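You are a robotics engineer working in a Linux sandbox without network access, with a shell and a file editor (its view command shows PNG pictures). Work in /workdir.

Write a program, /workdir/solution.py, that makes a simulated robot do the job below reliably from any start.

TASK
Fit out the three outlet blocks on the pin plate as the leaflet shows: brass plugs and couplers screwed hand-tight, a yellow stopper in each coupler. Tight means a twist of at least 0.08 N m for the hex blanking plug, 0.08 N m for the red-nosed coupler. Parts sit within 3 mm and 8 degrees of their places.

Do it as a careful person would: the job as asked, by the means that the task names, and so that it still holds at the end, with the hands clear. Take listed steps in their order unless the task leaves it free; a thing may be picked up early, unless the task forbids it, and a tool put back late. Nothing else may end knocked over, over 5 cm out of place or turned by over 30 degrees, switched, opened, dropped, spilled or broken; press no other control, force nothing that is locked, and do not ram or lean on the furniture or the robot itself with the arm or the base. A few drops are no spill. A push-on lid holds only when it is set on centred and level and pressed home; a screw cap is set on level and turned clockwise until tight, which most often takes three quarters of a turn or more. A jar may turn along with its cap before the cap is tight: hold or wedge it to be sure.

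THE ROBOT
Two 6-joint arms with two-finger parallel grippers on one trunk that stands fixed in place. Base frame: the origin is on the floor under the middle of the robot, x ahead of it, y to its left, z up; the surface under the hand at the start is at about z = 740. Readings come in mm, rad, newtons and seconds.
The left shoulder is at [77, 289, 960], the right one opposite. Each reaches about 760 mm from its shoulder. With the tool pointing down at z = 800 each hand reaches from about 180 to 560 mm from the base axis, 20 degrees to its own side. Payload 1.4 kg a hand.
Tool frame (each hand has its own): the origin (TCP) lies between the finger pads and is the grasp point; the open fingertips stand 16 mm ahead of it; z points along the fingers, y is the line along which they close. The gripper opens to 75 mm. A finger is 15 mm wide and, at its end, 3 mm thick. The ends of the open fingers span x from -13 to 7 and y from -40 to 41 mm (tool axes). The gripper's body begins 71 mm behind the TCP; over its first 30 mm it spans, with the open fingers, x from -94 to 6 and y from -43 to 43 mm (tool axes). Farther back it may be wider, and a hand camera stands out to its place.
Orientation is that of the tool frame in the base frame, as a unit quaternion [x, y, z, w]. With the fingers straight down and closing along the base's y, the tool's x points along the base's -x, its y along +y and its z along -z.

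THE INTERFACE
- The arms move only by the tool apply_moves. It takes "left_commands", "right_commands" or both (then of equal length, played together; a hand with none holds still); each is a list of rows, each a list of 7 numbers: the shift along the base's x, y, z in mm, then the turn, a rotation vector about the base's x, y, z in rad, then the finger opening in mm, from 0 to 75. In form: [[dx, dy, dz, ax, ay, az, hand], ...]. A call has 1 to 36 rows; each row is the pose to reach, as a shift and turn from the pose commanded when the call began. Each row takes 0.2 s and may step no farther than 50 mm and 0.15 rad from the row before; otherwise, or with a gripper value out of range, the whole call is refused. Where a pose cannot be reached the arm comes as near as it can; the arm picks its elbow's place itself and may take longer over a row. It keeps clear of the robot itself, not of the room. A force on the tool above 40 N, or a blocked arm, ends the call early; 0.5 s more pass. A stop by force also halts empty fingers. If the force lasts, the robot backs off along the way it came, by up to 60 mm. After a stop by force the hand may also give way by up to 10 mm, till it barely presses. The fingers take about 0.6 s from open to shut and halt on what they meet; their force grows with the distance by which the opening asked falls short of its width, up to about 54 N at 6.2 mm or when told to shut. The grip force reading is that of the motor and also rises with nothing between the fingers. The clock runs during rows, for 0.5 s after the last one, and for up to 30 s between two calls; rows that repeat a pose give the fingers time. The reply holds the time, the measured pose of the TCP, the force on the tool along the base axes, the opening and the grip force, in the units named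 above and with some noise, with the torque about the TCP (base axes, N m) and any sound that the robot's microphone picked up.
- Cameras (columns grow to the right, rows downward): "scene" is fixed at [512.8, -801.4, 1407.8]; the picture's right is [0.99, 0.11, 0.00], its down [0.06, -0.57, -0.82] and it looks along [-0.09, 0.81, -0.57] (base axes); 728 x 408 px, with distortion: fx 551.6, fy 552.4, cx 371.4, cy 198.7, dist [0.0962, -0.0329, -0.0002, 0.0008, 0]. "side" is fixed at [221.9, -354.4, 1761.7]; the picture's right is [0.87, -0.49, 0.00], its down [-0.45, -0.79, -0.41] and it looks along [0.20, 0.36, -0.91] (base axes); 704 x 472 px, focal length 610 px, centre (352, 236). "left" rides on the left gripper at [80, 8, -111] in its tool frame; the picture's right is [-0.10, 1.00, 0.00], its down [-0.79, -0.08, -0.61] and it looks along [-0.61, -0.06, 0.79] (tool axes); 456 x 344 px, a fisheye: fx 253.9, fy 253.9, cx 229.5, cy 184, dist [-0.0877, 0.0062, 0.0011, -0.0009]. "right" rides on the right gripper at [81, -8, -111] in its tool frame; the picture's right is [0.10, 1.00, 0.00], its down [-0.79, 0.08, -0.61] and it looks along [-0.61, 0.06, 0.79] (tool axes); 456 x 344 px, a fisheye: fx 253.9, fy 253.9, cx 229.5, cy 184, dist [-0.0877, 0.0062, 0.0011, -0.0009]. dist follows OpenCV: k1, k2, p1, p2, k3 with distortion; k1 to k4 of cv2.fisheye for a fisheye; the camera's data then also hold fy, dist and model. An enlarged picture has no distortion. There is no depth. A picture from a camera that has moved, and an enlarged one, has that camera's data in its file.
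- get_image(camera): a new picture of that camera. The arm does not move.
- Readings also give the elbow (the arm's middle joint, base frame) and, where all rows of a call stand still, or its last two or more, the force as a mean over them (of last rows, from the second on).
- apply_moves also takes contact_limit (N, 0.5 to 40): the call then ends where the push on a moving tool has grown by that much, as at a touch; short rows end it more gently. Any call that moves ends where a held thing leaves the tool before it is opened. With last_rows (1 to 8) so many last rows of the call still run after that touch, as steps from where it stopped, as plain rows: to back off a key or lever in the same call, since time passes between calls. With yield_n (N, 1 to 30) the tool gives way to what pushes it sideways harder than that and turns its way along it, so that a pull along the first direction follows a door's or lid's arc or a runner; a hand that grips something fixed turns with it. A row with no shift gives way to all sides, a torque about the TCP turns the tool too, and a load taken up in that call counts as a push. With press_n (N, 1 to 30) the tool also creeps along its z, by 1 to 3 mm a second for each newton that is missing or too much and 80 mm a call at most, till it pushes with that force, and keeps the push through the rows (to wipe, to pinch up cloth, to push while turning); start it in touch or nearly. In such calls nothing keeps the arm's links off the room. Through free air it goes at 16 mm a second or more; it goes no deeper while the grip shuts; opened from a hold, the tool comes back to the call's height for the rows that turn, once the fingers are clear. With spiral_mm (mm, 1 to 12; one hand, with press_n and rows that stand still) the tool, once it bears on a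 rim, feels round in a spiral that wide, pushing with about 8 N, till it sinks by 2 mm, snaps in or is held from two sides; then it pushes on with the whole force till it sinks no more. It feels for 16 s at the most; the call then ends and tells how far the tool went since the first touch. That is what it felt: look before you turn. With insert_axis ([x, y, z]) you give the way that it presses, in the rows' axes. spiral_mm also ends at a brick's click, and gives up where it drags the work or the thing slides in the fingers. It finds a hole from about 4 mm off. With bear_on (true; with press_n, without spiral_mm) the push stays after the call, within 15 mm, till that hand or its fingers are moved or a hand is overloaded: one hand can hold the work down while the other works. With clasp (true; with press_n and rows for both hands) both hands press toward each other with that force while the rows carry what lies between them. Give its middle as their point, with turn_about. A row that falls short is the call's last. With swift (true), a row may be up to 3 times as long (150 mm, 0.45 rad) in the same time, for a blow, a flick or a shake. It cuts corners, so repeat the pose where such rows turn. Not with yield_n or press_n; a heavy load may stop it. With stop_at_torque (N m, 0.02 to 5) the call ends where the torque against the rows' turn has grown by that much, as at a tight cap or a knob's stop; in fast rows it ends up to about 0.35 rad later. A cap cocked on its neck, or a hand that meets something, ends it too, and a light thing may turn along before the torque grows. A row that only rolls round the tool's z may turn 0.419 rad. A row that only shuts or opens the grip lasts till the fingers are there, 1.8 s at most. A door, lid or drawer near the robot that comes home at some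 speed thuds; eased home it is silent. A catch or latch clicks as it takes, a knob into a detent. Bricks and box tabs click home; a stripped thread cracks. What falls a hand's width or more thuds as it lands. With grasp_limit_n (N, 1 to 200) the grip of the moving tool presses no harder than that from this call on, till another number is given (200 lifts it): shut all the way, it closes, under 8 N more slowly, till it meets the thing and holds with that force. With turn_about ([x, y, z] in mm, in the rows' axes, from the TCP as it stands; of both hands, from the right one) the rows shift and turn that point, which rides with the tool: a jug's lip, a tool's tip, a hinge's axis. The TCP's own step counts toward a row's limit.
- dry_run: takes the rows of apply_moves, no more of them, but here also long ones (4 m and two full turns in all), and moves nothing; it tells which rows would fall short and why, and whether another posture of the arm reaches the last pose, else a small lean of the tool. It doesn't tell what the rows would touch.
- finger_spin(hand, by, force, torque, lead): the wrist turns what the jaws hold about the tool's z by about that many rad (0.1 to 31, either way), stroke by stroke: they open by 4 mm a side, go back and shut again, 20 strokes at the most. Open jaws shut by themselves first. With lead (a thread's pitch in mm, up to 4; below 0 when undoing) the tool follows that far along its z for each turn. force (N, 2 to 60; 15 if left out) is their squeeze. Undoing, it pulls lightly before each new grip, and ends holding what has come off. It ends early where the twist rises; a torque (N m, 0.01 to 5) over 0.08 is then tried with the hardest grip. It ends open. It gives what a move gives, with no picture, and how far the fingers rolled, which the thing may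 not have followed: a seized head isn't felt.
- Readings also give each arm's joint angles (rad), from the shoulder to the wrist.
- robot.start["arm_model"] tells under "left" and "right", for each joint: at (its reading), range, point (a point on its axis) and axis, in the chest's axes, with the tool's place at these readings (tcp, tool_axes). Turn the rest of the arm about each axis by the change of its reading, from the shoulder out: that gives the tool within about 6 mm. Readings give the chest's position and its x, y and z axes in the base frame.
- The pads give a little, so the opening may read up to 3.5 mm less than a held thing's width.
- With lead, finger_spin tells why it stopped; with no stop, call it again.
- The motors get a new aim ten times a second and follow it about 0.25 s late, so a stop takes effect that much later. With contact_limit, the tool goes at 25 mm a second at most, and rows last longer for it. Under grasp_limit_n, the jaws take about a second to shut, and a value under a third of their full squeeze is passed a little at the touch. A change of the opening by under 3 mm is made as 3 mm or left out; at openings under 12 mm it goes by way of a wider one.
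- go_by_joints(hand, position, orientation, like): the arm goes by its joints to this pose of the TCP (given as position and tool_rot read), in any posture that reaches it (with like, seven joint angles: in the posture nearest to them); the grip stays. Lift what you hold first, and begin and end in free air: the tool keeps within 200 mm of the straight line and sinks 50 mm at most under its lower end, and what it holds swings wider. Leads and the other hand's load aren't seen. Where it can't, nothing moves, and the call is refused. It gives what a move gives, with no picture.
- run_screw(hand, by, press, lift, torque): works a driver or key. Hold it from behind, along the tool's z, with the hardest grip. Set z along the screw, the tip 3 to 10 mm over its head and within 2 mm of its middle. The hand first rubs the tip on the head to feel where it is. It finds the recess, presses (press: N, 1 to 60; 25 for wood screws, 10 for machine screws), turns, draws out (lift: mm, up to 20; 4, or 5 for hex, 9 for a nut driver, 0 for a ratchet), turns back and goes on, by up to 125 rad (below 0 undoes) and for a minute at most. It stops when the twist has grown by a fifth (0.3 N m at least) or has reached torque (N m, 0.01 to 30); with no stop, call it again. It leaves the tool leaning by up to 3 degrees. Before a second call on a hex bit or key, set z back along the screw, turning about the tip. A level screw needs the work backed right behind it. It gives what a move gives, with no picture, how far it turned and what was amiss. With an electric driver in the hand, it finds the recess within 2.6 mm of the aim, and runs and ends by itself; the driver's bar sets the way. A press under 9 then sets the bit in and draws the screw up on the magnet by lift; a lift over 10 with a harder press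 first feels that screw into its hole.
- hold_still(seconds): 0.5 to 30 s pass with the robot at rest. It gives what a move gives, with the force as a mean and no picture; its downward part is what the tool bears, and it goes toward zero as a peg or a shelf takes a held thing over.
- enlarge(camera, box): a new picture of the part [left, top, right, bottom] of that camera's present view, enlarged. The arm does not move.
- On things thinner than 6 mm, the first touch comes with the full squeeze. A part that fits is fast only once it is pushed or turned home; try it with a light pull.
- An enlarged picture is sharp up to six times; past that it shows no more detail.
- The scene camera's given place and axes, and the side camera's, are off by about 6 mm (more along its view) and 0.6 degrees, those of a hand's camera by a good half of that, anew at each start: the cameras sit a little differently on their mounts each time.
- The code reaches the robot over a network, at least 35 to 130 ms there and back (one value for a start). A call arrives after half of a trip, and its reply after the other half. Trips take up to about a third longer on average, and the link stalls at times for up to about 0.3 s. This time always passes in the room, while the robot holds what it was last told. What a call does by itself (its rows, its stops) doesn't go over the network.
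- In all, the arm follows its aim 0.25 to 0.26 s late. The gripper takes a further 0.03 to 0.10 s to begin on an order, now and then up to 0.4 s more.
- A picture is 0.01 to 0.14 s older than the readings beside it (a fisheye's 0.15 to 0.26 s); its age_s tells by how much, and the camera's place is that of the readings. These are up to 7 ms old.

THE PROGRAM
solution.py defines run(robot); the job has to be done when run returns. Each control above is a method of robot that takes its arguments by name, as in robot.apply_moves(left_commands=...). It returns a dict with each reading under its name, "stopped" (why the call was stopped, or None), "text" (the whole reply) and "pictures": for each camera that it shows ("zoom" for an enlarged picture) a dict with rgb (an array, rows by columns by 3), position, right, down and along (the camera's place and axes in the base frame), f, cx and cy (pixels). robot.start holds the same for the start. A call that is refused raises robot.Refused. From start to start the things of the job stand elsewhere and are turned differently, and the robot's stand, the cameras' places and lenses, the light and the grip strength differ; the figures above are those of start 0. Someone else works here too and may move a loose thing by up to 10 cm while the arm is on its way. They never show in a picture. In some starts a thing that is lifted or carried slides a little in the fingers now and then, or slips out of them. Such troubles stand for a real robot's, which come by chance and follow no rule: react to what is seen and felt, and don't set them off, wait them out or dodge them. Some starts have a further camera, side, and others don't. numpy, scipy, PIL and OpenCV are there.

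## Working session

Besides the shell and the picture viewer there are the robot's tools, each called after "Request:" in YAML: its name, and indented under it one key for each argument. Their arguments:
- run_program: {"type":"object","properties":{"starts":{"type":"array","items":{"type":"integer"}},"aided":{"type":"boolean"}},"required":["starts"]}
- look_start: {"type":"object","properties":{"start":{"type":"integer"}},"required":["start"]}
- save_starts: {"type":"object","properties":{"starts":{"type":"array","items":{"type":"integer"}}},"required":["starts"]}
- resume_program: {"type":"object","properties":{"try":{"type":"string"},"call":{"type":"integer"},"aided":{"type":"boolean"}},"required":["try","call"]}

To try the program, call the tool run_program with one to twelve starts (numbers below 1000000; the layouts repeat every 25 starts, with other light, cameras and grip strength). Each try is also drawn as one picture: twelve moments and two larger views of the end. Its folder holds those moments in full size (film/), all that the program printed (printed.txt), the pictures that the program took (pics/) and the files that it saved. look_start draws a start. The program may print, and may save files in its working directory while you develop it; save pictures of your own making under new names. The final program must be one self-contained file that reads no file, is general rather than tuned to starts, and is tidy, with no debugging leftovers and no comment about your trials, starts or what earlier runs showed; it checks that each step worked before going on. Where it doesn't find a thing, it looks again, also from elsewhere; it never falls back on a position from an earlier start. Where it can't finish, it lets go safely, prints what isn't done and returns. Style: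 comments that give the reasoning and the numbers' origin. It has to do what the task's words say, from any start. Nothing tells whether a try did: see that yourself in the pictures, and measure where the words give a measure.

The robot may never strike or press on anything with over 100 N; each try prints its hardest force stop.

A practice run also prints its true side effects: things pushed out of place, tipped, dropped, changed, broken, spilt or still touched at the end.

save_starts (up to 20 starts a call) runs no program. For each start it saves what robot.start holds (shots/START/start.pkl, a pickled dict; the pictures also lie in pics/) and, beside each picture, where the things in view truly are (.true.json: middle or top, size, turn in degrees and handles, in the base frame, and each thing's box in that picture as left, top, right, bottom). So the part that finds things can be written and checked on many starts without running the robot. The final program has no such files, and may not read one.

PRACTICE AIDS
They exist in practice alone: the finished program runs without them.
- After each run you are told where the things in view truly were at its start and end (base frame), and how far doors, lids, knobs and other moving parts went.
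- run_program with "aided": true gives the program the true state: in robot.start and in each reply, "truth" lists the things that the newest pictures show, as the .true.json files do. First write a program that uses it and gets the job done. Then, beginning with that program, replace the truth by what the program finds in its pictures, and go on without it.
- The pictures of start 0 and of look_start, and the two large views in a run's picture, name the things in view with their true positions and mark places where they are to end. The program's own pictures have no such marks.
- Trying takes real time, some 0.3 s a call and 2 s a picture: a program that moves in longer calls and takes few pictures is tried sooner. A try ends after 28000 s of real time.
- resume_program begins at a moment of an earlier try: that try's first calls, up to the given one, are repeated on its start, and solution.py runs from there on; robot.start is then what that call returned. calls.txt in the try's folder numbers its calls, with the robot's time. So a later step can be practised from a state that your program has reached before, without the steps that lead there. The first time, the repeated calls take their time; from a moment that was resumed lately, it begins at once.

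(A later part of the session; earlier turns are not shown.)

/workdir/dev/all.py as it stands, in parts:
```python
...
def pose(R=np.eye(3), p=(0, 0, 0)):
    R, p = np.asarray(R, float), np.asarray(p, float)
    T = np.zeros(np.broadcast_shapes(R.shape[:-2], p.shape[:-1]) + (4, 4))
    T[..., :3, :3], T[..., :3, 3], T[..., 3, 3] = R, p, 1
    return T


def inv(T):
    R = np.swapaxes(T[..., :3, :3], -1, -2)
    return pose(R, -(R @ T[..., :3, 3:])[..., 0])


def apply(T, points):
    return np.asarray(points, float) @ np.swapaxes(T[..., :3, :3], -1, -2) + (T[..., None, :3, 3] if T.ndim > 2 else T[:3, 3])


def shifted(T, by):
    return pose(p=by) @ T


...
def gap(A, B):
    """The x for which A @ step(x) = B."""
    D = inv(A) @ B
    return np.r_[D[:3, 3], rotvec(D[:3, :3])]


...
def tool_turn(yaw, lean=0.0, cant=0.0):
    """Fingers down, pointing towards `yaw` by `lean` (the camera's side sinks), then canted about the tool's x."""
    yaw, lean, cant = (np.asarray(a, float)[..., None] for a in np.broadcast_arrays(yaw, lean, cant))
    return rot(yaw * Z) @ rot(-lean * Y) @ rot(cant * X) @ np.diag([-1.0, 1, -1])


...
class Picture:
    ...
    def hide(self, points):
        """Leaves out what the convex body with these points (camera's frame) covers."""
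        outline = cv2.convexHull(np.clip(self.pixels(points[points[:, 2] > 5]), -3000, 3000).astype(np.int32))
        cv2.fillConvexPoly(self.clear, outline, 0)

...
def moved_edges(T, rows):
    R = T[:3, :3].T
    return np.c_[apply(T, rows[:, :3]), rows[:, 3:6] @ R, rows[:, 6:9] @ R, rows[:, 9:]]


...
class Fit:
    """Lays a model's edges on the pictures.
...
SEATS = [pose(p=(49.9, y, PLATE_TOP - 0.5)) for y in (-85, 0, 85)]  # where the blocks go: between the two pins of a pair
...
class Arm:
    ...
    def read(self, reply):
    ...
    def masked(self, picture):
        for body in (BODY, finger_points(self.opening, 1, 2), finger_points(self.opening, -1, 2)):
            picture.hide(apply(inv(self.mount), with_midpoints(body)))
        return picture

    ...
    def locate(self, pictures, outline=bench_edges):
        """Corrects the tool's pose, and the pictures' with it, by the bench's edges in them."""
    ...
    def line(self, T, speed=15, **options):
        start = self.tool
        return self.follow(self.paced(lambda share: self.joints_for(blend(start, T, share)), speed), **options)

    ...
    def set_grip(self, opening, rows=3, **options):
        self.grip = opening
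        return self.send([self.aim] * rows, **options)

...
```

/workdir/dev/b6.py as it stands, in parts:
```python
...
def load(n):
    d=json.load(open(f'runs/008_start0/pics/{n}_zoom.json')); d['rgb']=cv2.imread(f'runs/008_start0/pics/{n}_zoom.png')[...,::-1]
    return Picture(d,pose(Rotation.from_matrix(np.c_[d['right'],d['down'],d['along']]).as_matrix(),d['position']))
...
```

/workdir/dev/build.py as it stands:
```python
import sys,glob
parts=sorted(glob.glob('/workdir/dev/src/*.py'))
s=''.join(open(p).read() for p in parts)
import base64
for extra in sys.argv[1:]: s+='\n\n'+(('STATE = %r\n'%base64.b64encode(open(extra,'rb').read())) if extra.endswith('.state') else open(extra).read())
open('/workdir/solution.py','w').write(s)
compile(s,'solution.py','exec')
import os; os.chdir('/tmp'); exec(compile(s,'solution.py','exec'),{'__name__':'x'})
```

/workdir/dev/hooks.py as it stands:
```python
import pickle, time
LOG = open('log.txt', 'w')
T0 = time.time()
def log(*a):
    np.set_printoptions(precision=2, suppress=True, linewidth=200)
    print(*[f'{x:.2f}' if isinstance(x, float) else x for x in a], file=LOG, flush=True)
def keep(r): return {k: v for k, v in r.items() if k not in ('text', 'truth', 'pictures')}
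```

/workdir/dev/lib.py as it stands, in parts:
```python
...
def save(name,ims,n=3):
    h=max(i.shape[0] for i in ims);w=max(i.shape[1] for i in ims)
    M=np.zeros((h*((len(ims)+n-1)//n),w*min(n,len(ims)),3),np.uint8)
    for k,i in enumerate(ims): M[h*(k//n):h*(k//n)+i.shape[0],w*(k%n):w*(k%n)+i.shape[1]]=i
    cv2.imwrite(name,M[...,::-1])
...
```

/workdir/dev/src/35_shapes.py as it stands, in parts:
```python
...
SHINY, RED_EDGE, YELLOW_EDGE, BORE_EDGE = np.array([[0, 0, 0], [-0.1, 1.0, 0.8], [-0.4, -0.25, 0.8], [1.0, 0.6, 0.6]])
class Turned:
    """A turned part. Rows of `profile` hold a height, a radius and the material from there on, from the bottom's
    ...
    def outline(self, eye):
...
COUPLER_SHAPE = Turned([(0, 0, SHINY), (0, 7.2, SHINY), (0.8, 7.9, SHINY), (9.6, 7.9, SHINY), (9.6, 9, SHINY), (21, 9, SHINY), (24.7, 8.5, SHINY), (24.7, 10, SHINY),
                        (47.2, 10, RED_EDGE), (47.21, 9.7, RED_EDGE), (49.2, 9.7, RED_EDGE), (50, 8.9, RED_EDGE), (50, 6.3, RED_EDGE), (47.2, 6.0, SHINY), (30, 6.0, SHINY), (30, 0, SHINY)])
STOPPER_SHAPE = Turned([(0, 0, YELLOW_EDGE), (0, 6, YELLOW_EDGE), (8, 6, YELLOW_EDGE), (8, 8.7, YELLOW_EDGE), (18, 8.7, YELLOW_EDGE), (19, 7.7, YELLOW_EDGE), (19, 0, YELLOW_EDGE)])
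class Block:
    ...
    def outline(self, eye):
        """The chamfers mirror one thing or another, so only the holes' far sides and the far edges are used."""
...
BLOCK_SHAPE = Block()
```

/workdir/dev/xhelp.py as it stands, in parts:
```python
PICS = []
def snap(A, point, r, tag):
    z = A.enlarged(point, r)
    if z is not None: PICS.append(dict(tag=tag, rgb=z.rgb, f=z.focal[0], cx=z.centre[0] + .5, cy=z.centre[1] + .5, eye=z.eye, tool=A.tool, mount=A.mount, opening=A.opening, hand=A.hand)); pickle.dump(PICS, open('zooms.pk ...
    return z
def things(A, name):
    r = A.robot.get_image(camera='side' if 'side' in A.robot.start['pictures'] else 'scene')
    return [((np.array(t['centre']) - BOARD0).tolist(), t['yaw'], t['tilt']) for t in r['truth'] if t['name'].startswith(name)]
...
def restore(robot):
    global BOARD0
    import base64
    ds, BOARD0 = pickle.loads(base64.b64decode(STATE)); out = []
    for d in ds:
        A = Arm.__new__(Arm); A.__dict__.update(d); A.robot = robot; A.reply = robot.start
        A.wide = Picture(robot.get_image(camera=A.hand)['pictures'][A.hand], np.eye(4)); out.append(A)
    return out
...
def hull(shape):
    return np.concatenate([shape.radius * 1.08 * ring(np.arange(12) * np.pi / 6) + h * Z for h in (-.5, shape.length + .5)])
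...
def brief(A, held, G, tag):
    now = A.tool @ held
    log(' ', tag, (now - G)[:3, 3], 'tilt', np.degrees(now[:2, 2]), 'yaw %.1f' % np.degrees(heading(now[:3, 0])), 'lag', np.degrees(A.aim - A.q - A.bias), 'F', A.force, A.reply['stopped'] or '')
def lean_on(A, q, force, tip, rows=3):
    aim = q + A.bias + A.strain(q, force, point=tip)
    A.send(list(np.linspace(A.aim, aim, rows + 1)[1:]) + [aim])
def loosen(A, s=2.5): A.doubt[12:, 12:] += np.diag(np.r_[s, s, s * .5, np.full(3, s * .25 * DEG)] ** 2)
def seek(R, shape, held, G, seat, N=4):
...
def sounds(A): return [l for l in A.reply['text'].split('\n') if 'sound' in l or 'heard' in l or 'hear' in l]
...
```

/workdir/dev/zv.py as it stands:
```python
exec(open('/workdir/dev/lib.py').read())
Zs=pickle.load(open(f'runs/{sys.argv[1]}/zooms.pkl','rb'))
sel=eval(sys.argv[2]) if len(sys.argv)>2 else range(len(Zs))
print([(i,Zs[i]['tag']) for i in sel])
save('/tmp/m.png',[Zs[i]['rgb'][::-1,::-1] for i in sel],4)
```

View /tmp/m.png

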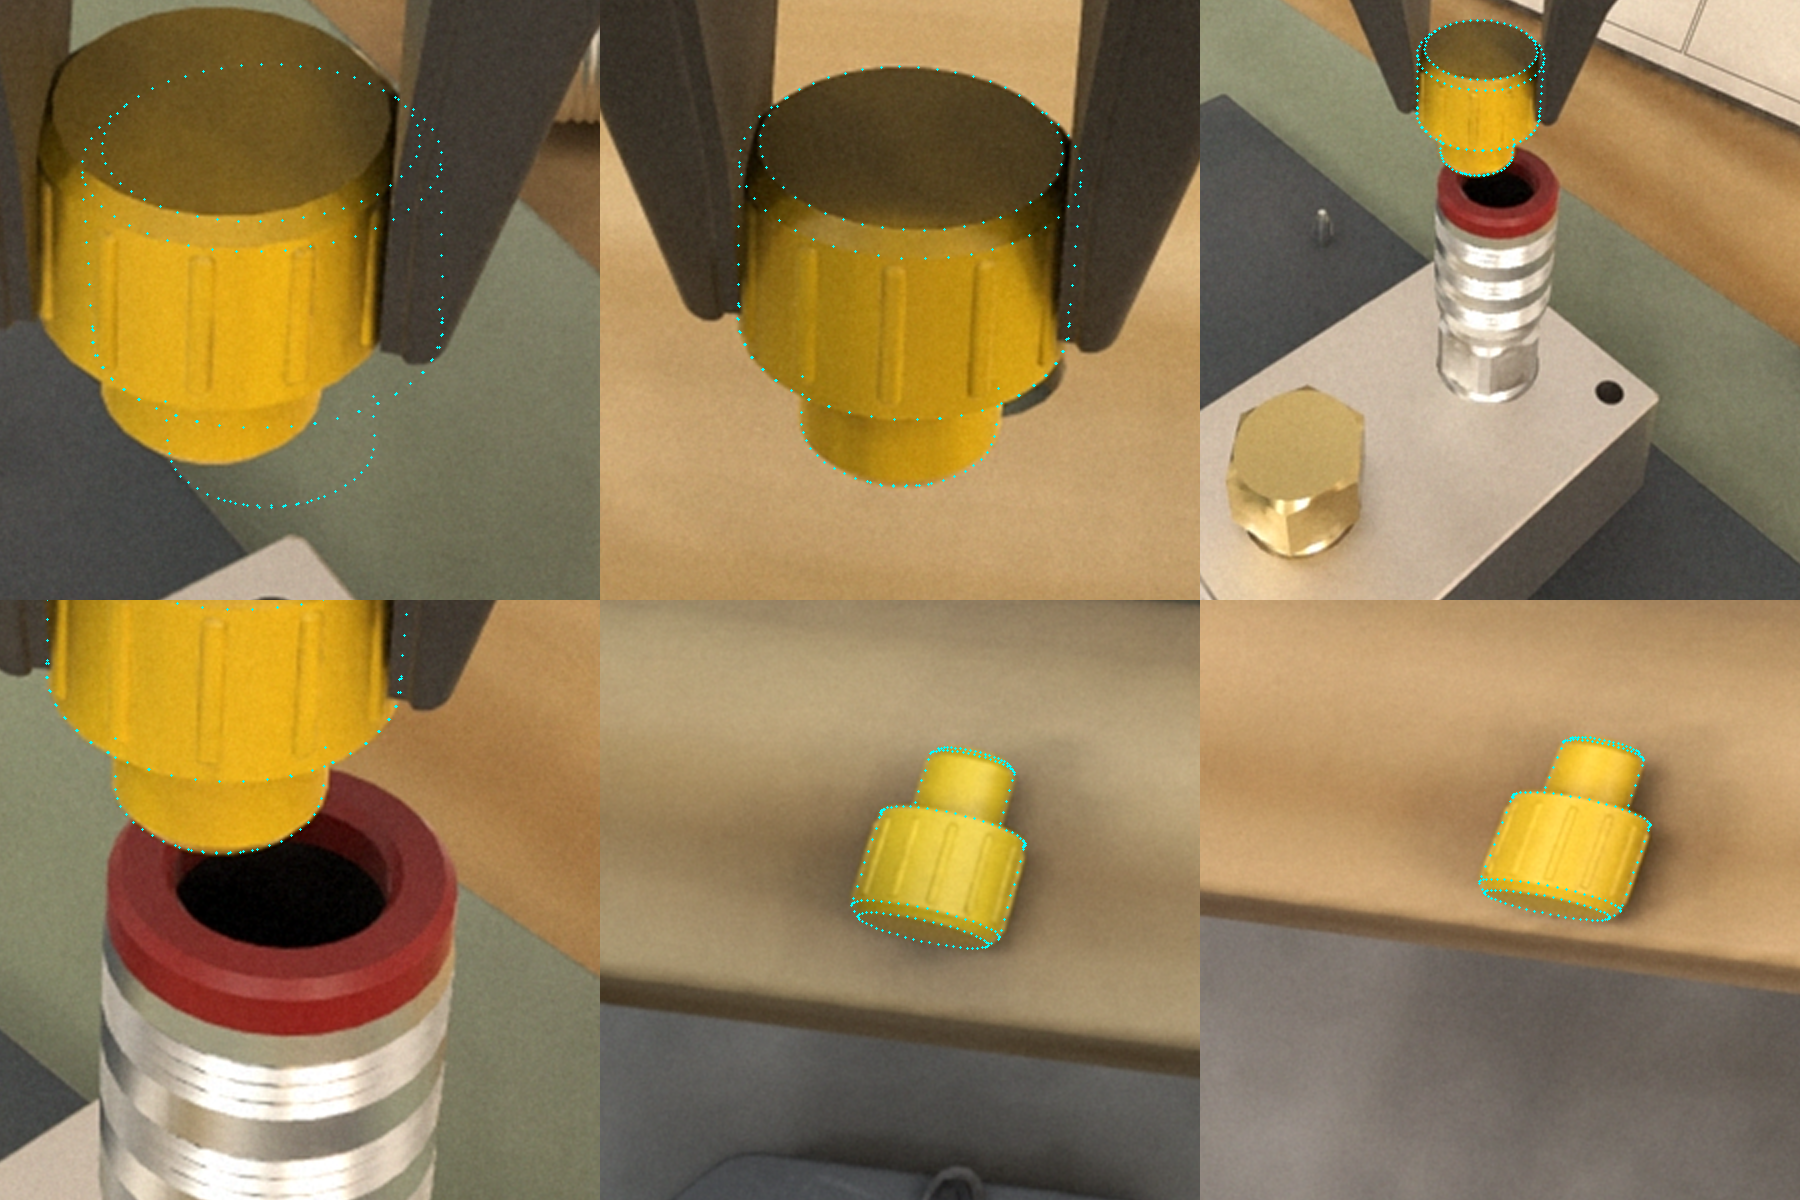

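```bash
cd /workdir; python3 - <<'E'
import re
p='dev/src/35_shapes.py'; s=open(p).read()
s=re.sub(r'STOPPER_SHAPE = .*\n','STOPPER_SHAPE = Turned([(0, 0, SHINY), (0, 4.8, SHINY), (0.55, 5.35, SHINY), (7.75, 5.35, SHINY), (7.75, 8.85, SHINY), (17.7, 8.85, SHINY), (18.7, 7.85, SHINY), (18.7, 0, SHINY)])\n',s)
open(p,'w').write(s)
E
cat > dev/e13.py <<'E'
def measure(A, shape, held, seat, port, tag='m', r=50, doubt=(1, 1, 1, .02, .02, .05)):
    z = snap(A, port - 12 * Z, 50, tag)
    A.masked(z); z.eye = A.mount
    fit = Fit([z], shape.outline, held, np.diag(doubt), (10, 6, 4, 3))
    z.hide(apply(inv(A.mount) @ fit.pose, hull(shape)))
    before = A.tool; C = pose(p=(70, 0, 782))
    def ref(e):
        rows = COUPLER_SHAPE.outline(e - C[:3, 3]); rows = rows[rows[:, 2] > 25]
        return np.concatenate([moved_edges(seat, BLOCK_SHAPE.outline(apply(inv(seat), e))), moved_edges(C, rows)])
    ok = A.locate([z], ref)
    PICS[-1].update(held=fit.pose, tool=A.tool, eye=A.tool @ A.mount); pickle.dump(PICS, open('zooms.pkl', 'wb'))
    log('    see', tag, 'part', fit.count, '%.2f' % fit.share, gap(held, fit.pose)[:3], np.degrees(gap(held, fit.pose)[3:]), 'block', ok, A.fit.count, '%.2f' % A.fit.share, (A.tool - before)[:3, 3])
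    return fit.pose
def run(robot):
    L, R = restore(robot); R.lost_aim = False; G = R.G
    held = inv(pose(tool_turn(0, .4), (0, 0, 20)) @ pose(p=(1, 0, -8))) @ pose(p=(-2.5, -.2, 3.6))
    loosen(R); held = measure(R, STOPPER_SHAPE, held, SEATS[1], G[:3, 3], doubt=(2, 1, 2, .02, .04, .001)); brief(R, held, G, 'hover'); log(things(R, 'yellow'), things(R, 'red'))
    ok = seek(R, STOPPER_SHAPE, held, G, SEATS[1], N=3); log(ok, things(R, 'yellow'))
    tip = held[:3, 3]
    for N in (6, 10, 15, 20, 28):
        lean_on(R, R.q, -N * Z, tip); brief(R, held, G, 'push %d' % N); log(sounds(R), things(R, 'yellow'))
    loosen(R); held = measure(R, STOPPER_SHAPE, held, SEATS[1], G[:3, 3]); brief(R, held, G, 'home')
    lean_on(R, R.q, 0 * Z, tip); brief(R, held, G, 'free')
    for N in (3, 6):
        lean_on(R, R.q, N * Z, tip); brief(R, held, G, 'pull %d' % N); log(sounds(R), things(R, 'yellow'), things(R, 'red'))
    lean_on(R, R.q, -20 * Z, tip); brief(R, held, G, 'push'); lean_on(R, R.q, -2 * Z, tip)
    R.set_grip(34, 1); R.line(shifted(R.tool, 25 * Z)); snap(R, G[:3, 3], 30, 'done'); log(things(R, 'yellow'))
E
python3 dev/build.py dev/hooks.py dev/xhelp.py runs/021_start0/stopper.state dev/e13.py
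```

```text
(no output)
```

Request:
resume_program:
  try: "021_start0"
  call: 306
  aided: true

```text
start 0: the program ran to its end; ended at 634 s after 37 calls; force stops 0; side effects: none; picture: runs/023_start0/film.png
truly, at the start (base frame, mm): twin-port outlet block middle [468.0, 235.0, 765.0], turned 0.0 degrees; yellow dust stopper middle [225.0, -190.0, 749.0], turned -95.0 degrees; twin-port outlet block middle [468.0, 322.0, 765.0], turned 0.0 degrees; yellow dust stopper middle [310.0, -195.0, 761.0], turned -90.0 degrees; twin-port outlet block middle [267.0, 216.0, 765.0], turned 33.0 degrees; yellow dust stopper middle [310.0, -250.0, 761.0], turned -90.0 degrees; hex blanking plug middle [544.0, -7.0, 763.0], turned 80.0 degrees; red-nosed coupler middle [551.0, -169.0, 760.0], turned 86.0 degrees; hex blanking plug middle [532.0, -111.0, 763.0], turned 153.0 degrees; red-nosed coupler middle [480.0, -195.0, 777.0], turned -90.0 degrees; hex blanking plug middle [395.0, -250.0, 763.0], turned -90.0 degrees; red-nosed coupler middle [527.0, -251.0, 762.0], turned -11.0 degrees; outlet parts board middle [395.0, 35.0, 749.0], turned -90.0 degrees; pin plate middle [437.0, 35.0, 762.0], turned -90.0 degrees; outlet block leaflet middle [730.0, 12.0, 873.0], turned -83.0 degrees
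truly, at the end (base frame, mm): twin-port outlet block middle [432.0, 34.0, 776.0], turned 0.0 degrees; yellow dust stopper middle [225.0, -190.0, 749.0], turned -95.0 degrees; twin-port outlet block middle [468.0, 322.0, 765.0], turned 0.0 degrees; yellow dust stopper middle [464.0, 34.0, 833.0], turned -51.0 degrees; twin-port outlet block middle [267.0, 216.0, 765.0], turned 33.0 degrees; yellow dust stopper middle [310.0, -250.0, 761.0], turned -90.0 degrees; hex blanking plug middle [544.0, -7.0, 763.0], turned 80.0 degrees; red-nosed coupler middle [555.0, -169.0, 759.0], turned 84.0 degrees; hex blanking plug middle [532.0, -111.0, 763.0], turned 153.0 degrees; red-nosed coupler middle [464.0, 34.0, 807.0], turned 11.0 degrees; hex blanking plug middle [424.0, 34.0, 792.0], turned 18.0 degrees; red-nosed coupler middle [527.0, -251.0, 762.0], turned -12.0 degrees; pin plate middle [437.0, 35.0, 762.0], turned -90.0 degrees; outlet parts board middle [395.0, 35.0, 749.0], turned -90.0 degrees; outlet block leaflet middle [730.0, 12.0, 873.0], turned -83.0 degrees
```

```bash
cd /workdir; cut -c1-260 runs/023_start0/log.txt; python3 dev/zv.py 023_start0
```

```text
    see m part 80 0.96 [ 0.18  0.06 -0.32] [-0.05 -0.29 -0.  ] block True 148 0.55 [-0.98 -1.39  2.41]
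  hover [-7.66 -1.97 12.61] tilt [0.38 0.84] yaw 41.3 lag [ 0.1   0.14  0.38 -0.19  0.39 -0.19] F [0.55 0.79 0.01] 
[([-170.0, -225.0, 749.0], -95.0, 0), ([64.0, -1.0, 852.0], -49.0, 1), ([-85.0, -285.0, 761.0], -90.0, 0)] [([159.0, -204.0, 759.0], 85.0, 113), ([70.0, 0.0, 807.0], 10.0, 0), ([132.0, -286.0, 762.0], -12.0, 91)]
  down [-2.29 -1.87  3.63] tilt [0.44 0.41] yaw 39.8 lag [-0.18  0.99  0.82 -1.73  0.18  0.23] F [-1.61 -1.21  5.04] 
  press [-2.66 -1.84  3.17] tilt [0.44 0.43] yaw 39.9 lag [-0.04  1.45  1.11 -0.55 -0.1  -0.13] F [-4.4 -3.5  2.5] 
    see m part 75 0.91 [-0.    0.01 -0.03] [ 0.04 -0.06 -0.  ] block True 129 0.52 [-0.62  1.41 -0.6 ]
  SEEN [-3.23 -0.34  2.54] tilt [0.28 0.18] yaw 40.1 lag [-0.04  1.45  1.11 -0.55 -0.1  -0.13] F [-4.4 -3.5  2.5] 
    slide 0.3 [-2.46 -0.61  2.87] tilt [0.45 0.49] yaw 40.0 lag [-0.34  1.07  1.69 -2.16  0.41 -0.2 ] F [-2.7 -1.1  3.3] 
    slide 0.5 [-0.62 -2.4  -4.7 ] tilt [0.82 0.61] yaw 39.7 lag [-0.14  0.23  1.46 -2.12  0.81 -0.25] F [-3.4 -2.1  1.8] 
    see m part 66 0.80 [-0.11  0.06  0.1 ] [ 0.04 -0.5  -0.  ] block True 109 0.50 [ 0.05  0.12 -0.26]
  SEEN [-1.55 -1.79 -5.2 ] tilt [0.66 0.56] yaw 39.9 lag [-0.1   1.06  0.68  0.67  0.07 -0.01] F [-1.3 -0.3  1.7] 
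True [([-170.0, -225.0, 749.0], -95.0, 0), ([71.0, -1.0, 833.0], -51.0, 1), ([-85.0, -285.0, 761.0], -90.0, 0)]
  push 6 [-1.85 -1.85 -5.93] tilt [1.21 1.1 ] yaw 39.8 lag [-0.02  1.97  1.65  1.14  0.04 -0.06] F [ 0.3 -0.3  7.9] 
[] [([-170.0, -225.0, 749.0], -95.0, 0), ([71.0, -1.0, 833.0], -51.0, 1), ([-85.0, -285.0, 761.0], -90.0, 0)]
  push 10 [-1.93 -2.72 -6.21] tilt [1.48 1.44] yaw 39.7 lag [ 0.05  3.28  2.92  1.68  0.03 -0.05] F [-3.  -2.2 10.2] 
[] [([-170.0, -225.0, 749.0], -95.0, 0), ([71.0, -1.0, 833.0], -51.0, 1), ([-85.0, -285.0, 761.0], -90.0, 0)]
  push 15 [-2.19 -3.96 -7.11] tilt [1.64 1.65] yaw 39.8 lag [0.12 5.49 3.1  3.42 0.18 0.16] F [-2.5 -2.4 13.2] 
[] [([-170.0, -225.0, 749.0], -95.0, 0), ([71.0, -1.0, 833.0], -51.0, 1), ([-85.0, -285.0, 761.0], -90.0, 0)]
  push 20 [-3.13 -4.36 -8.  ] tilt [1.68 1.92] yaw 39.8 lag [-0.03  7.44  3.94  4.64  0.01 -0.07] F [-0.2 -0.7 20.4] 
[] [([-170.0, -225.0, 749.0], -95.0, 0), ([71.0, -1.0, 833.0], -51.0, 0), ([-85.0, -285.0, 761.0], -90.0, 0)]
  push 28 [ -6.68  -7.78 -15.75] tilt [2.86 3.1 ] yaw 39.8 lag [ 0.06  9.22  6.42  5.25 -0.04  0.03] F [-1.6 -1.5 27. ] 
[] [([-170.0, -225.0, 749.0], -95.0, 0), ([71.0, -1.0, 833.0], -51.0, 0), ([-85.0, -285.0, 761.0], -90.0, 0)]
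    see m part 60 0.74 [ 0.1  -0.18  0.39] [-0.42 -2.16  0.02] block False 8 0.05 [0. 0. 0.]
  home [ -6.47  -7.83 -15.37] tilt [0.93 2.04] yaw 39.8 lag [ 0.06  9.22  6.42  5.25 -0.04  0.03] F [-1.6 -1.5 27. ] 
  free [-1.72 -1.18 -4.94] tilt [-0.46  0.51] yaw 39.7 lag [-0.13  0.89  0.39  0.77  0.29 -0.34] F [-2.5 -1.7  1.3] 
  pull 3 [-0.75 -0.66 -0.48] tilt [-0.43  0.14] yaw 39.6 lag [ 0.11 -1.05  0.22 -1.42  0.29 -0.03] F [-1.6 -1.4 -0.8] 
[] [([-170.0, -225.0, 749.0], -95.0, 0), ([71.0, 0.0, 837.0], -51.0, 0), ([-85.0, -285.0, 761.0], -90.0, 0)] [([160.0, -204.0, 759.0], 84.0, 113), ([70.0, 0.0, 807.0], 10.0, 0), ([132.0, -286.0, 762.0], -12.0, 91)]
  pull 6 [ 9.11  6.11 15.4 ] tilt [-2.66 -1.79] yaw 39.5 lag [ 0.11 -1.47  0.32 -0.86  0.12 -0.05] F [-0.5  0.6 -1.3] 
[] [([-170.0, -225.0, 749.0], -95.0, 0), ([80.0, 7.0, 853.0], -51.0, 3), ([-85.0, -285.0, 761.0], -90.0, 0)] [([160.0, -204.0, 759.0], 84.0, 113), ([70.0, 0.0, 807.0], 10.0, 0), ([132.0, -286.0, 762.0], -12.0, 91)]
  push [-4.52 -5.59 -7.7 ] tilt [0.71 1.11] yaw 39.7 lag [0.06 6.53 2.04 5.51 0.12 0.31] F [ 0.1  0.8 14.8] 
[([-170.0, -225.0, 749.0], -95.0, 0), ([69.0, -1.0, 833.0], -51.0, 0), ([-85.0, -285.0, 761.0], -90.0, 0)]
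[(0, 'm'), (1, 'm'), (2, 'm'), (3, 'm'), (4, 'done')]
```

View /tmp/m.png

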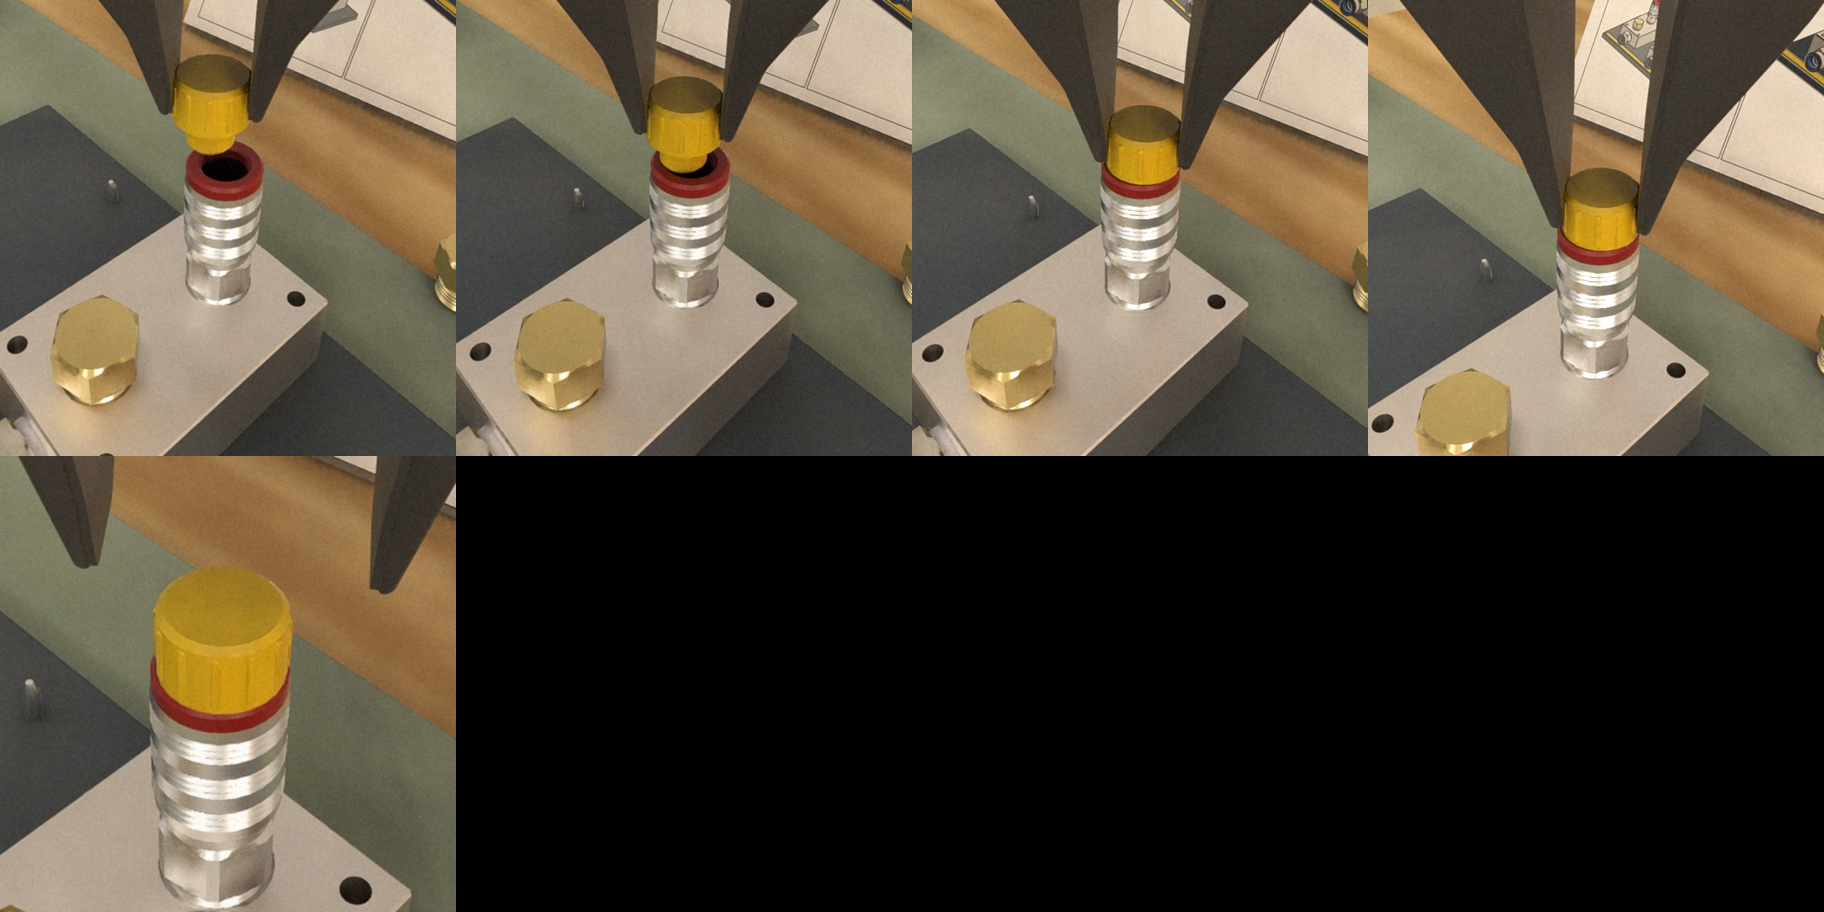

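```bash
cd /workdir; cp -r dev/src dev/src_old; cat > /tmp/v.py <<'E'
exec(open('/workdir/dev/lib.py').read())
ims=[]
for f in sorted(glob.glob('runs/022_*/survey.pkl'))[1::3]:
    D=pickle.load(open(f,'rb'))
    T=[d for d in D['pics'] if d['tag']=='tile' and d['at'][1]<10 and d['at'][0]>100]
    W=[d for d in D['pics'] if d['tag']=='wide']
    for d in T[:3]+W[-1:]: ims.append(d['rgb'][::-1,::-1])
save('/tmp/m.png',ims,4)
E
python3 /tmp/v.py
```

```text
(no output)
```

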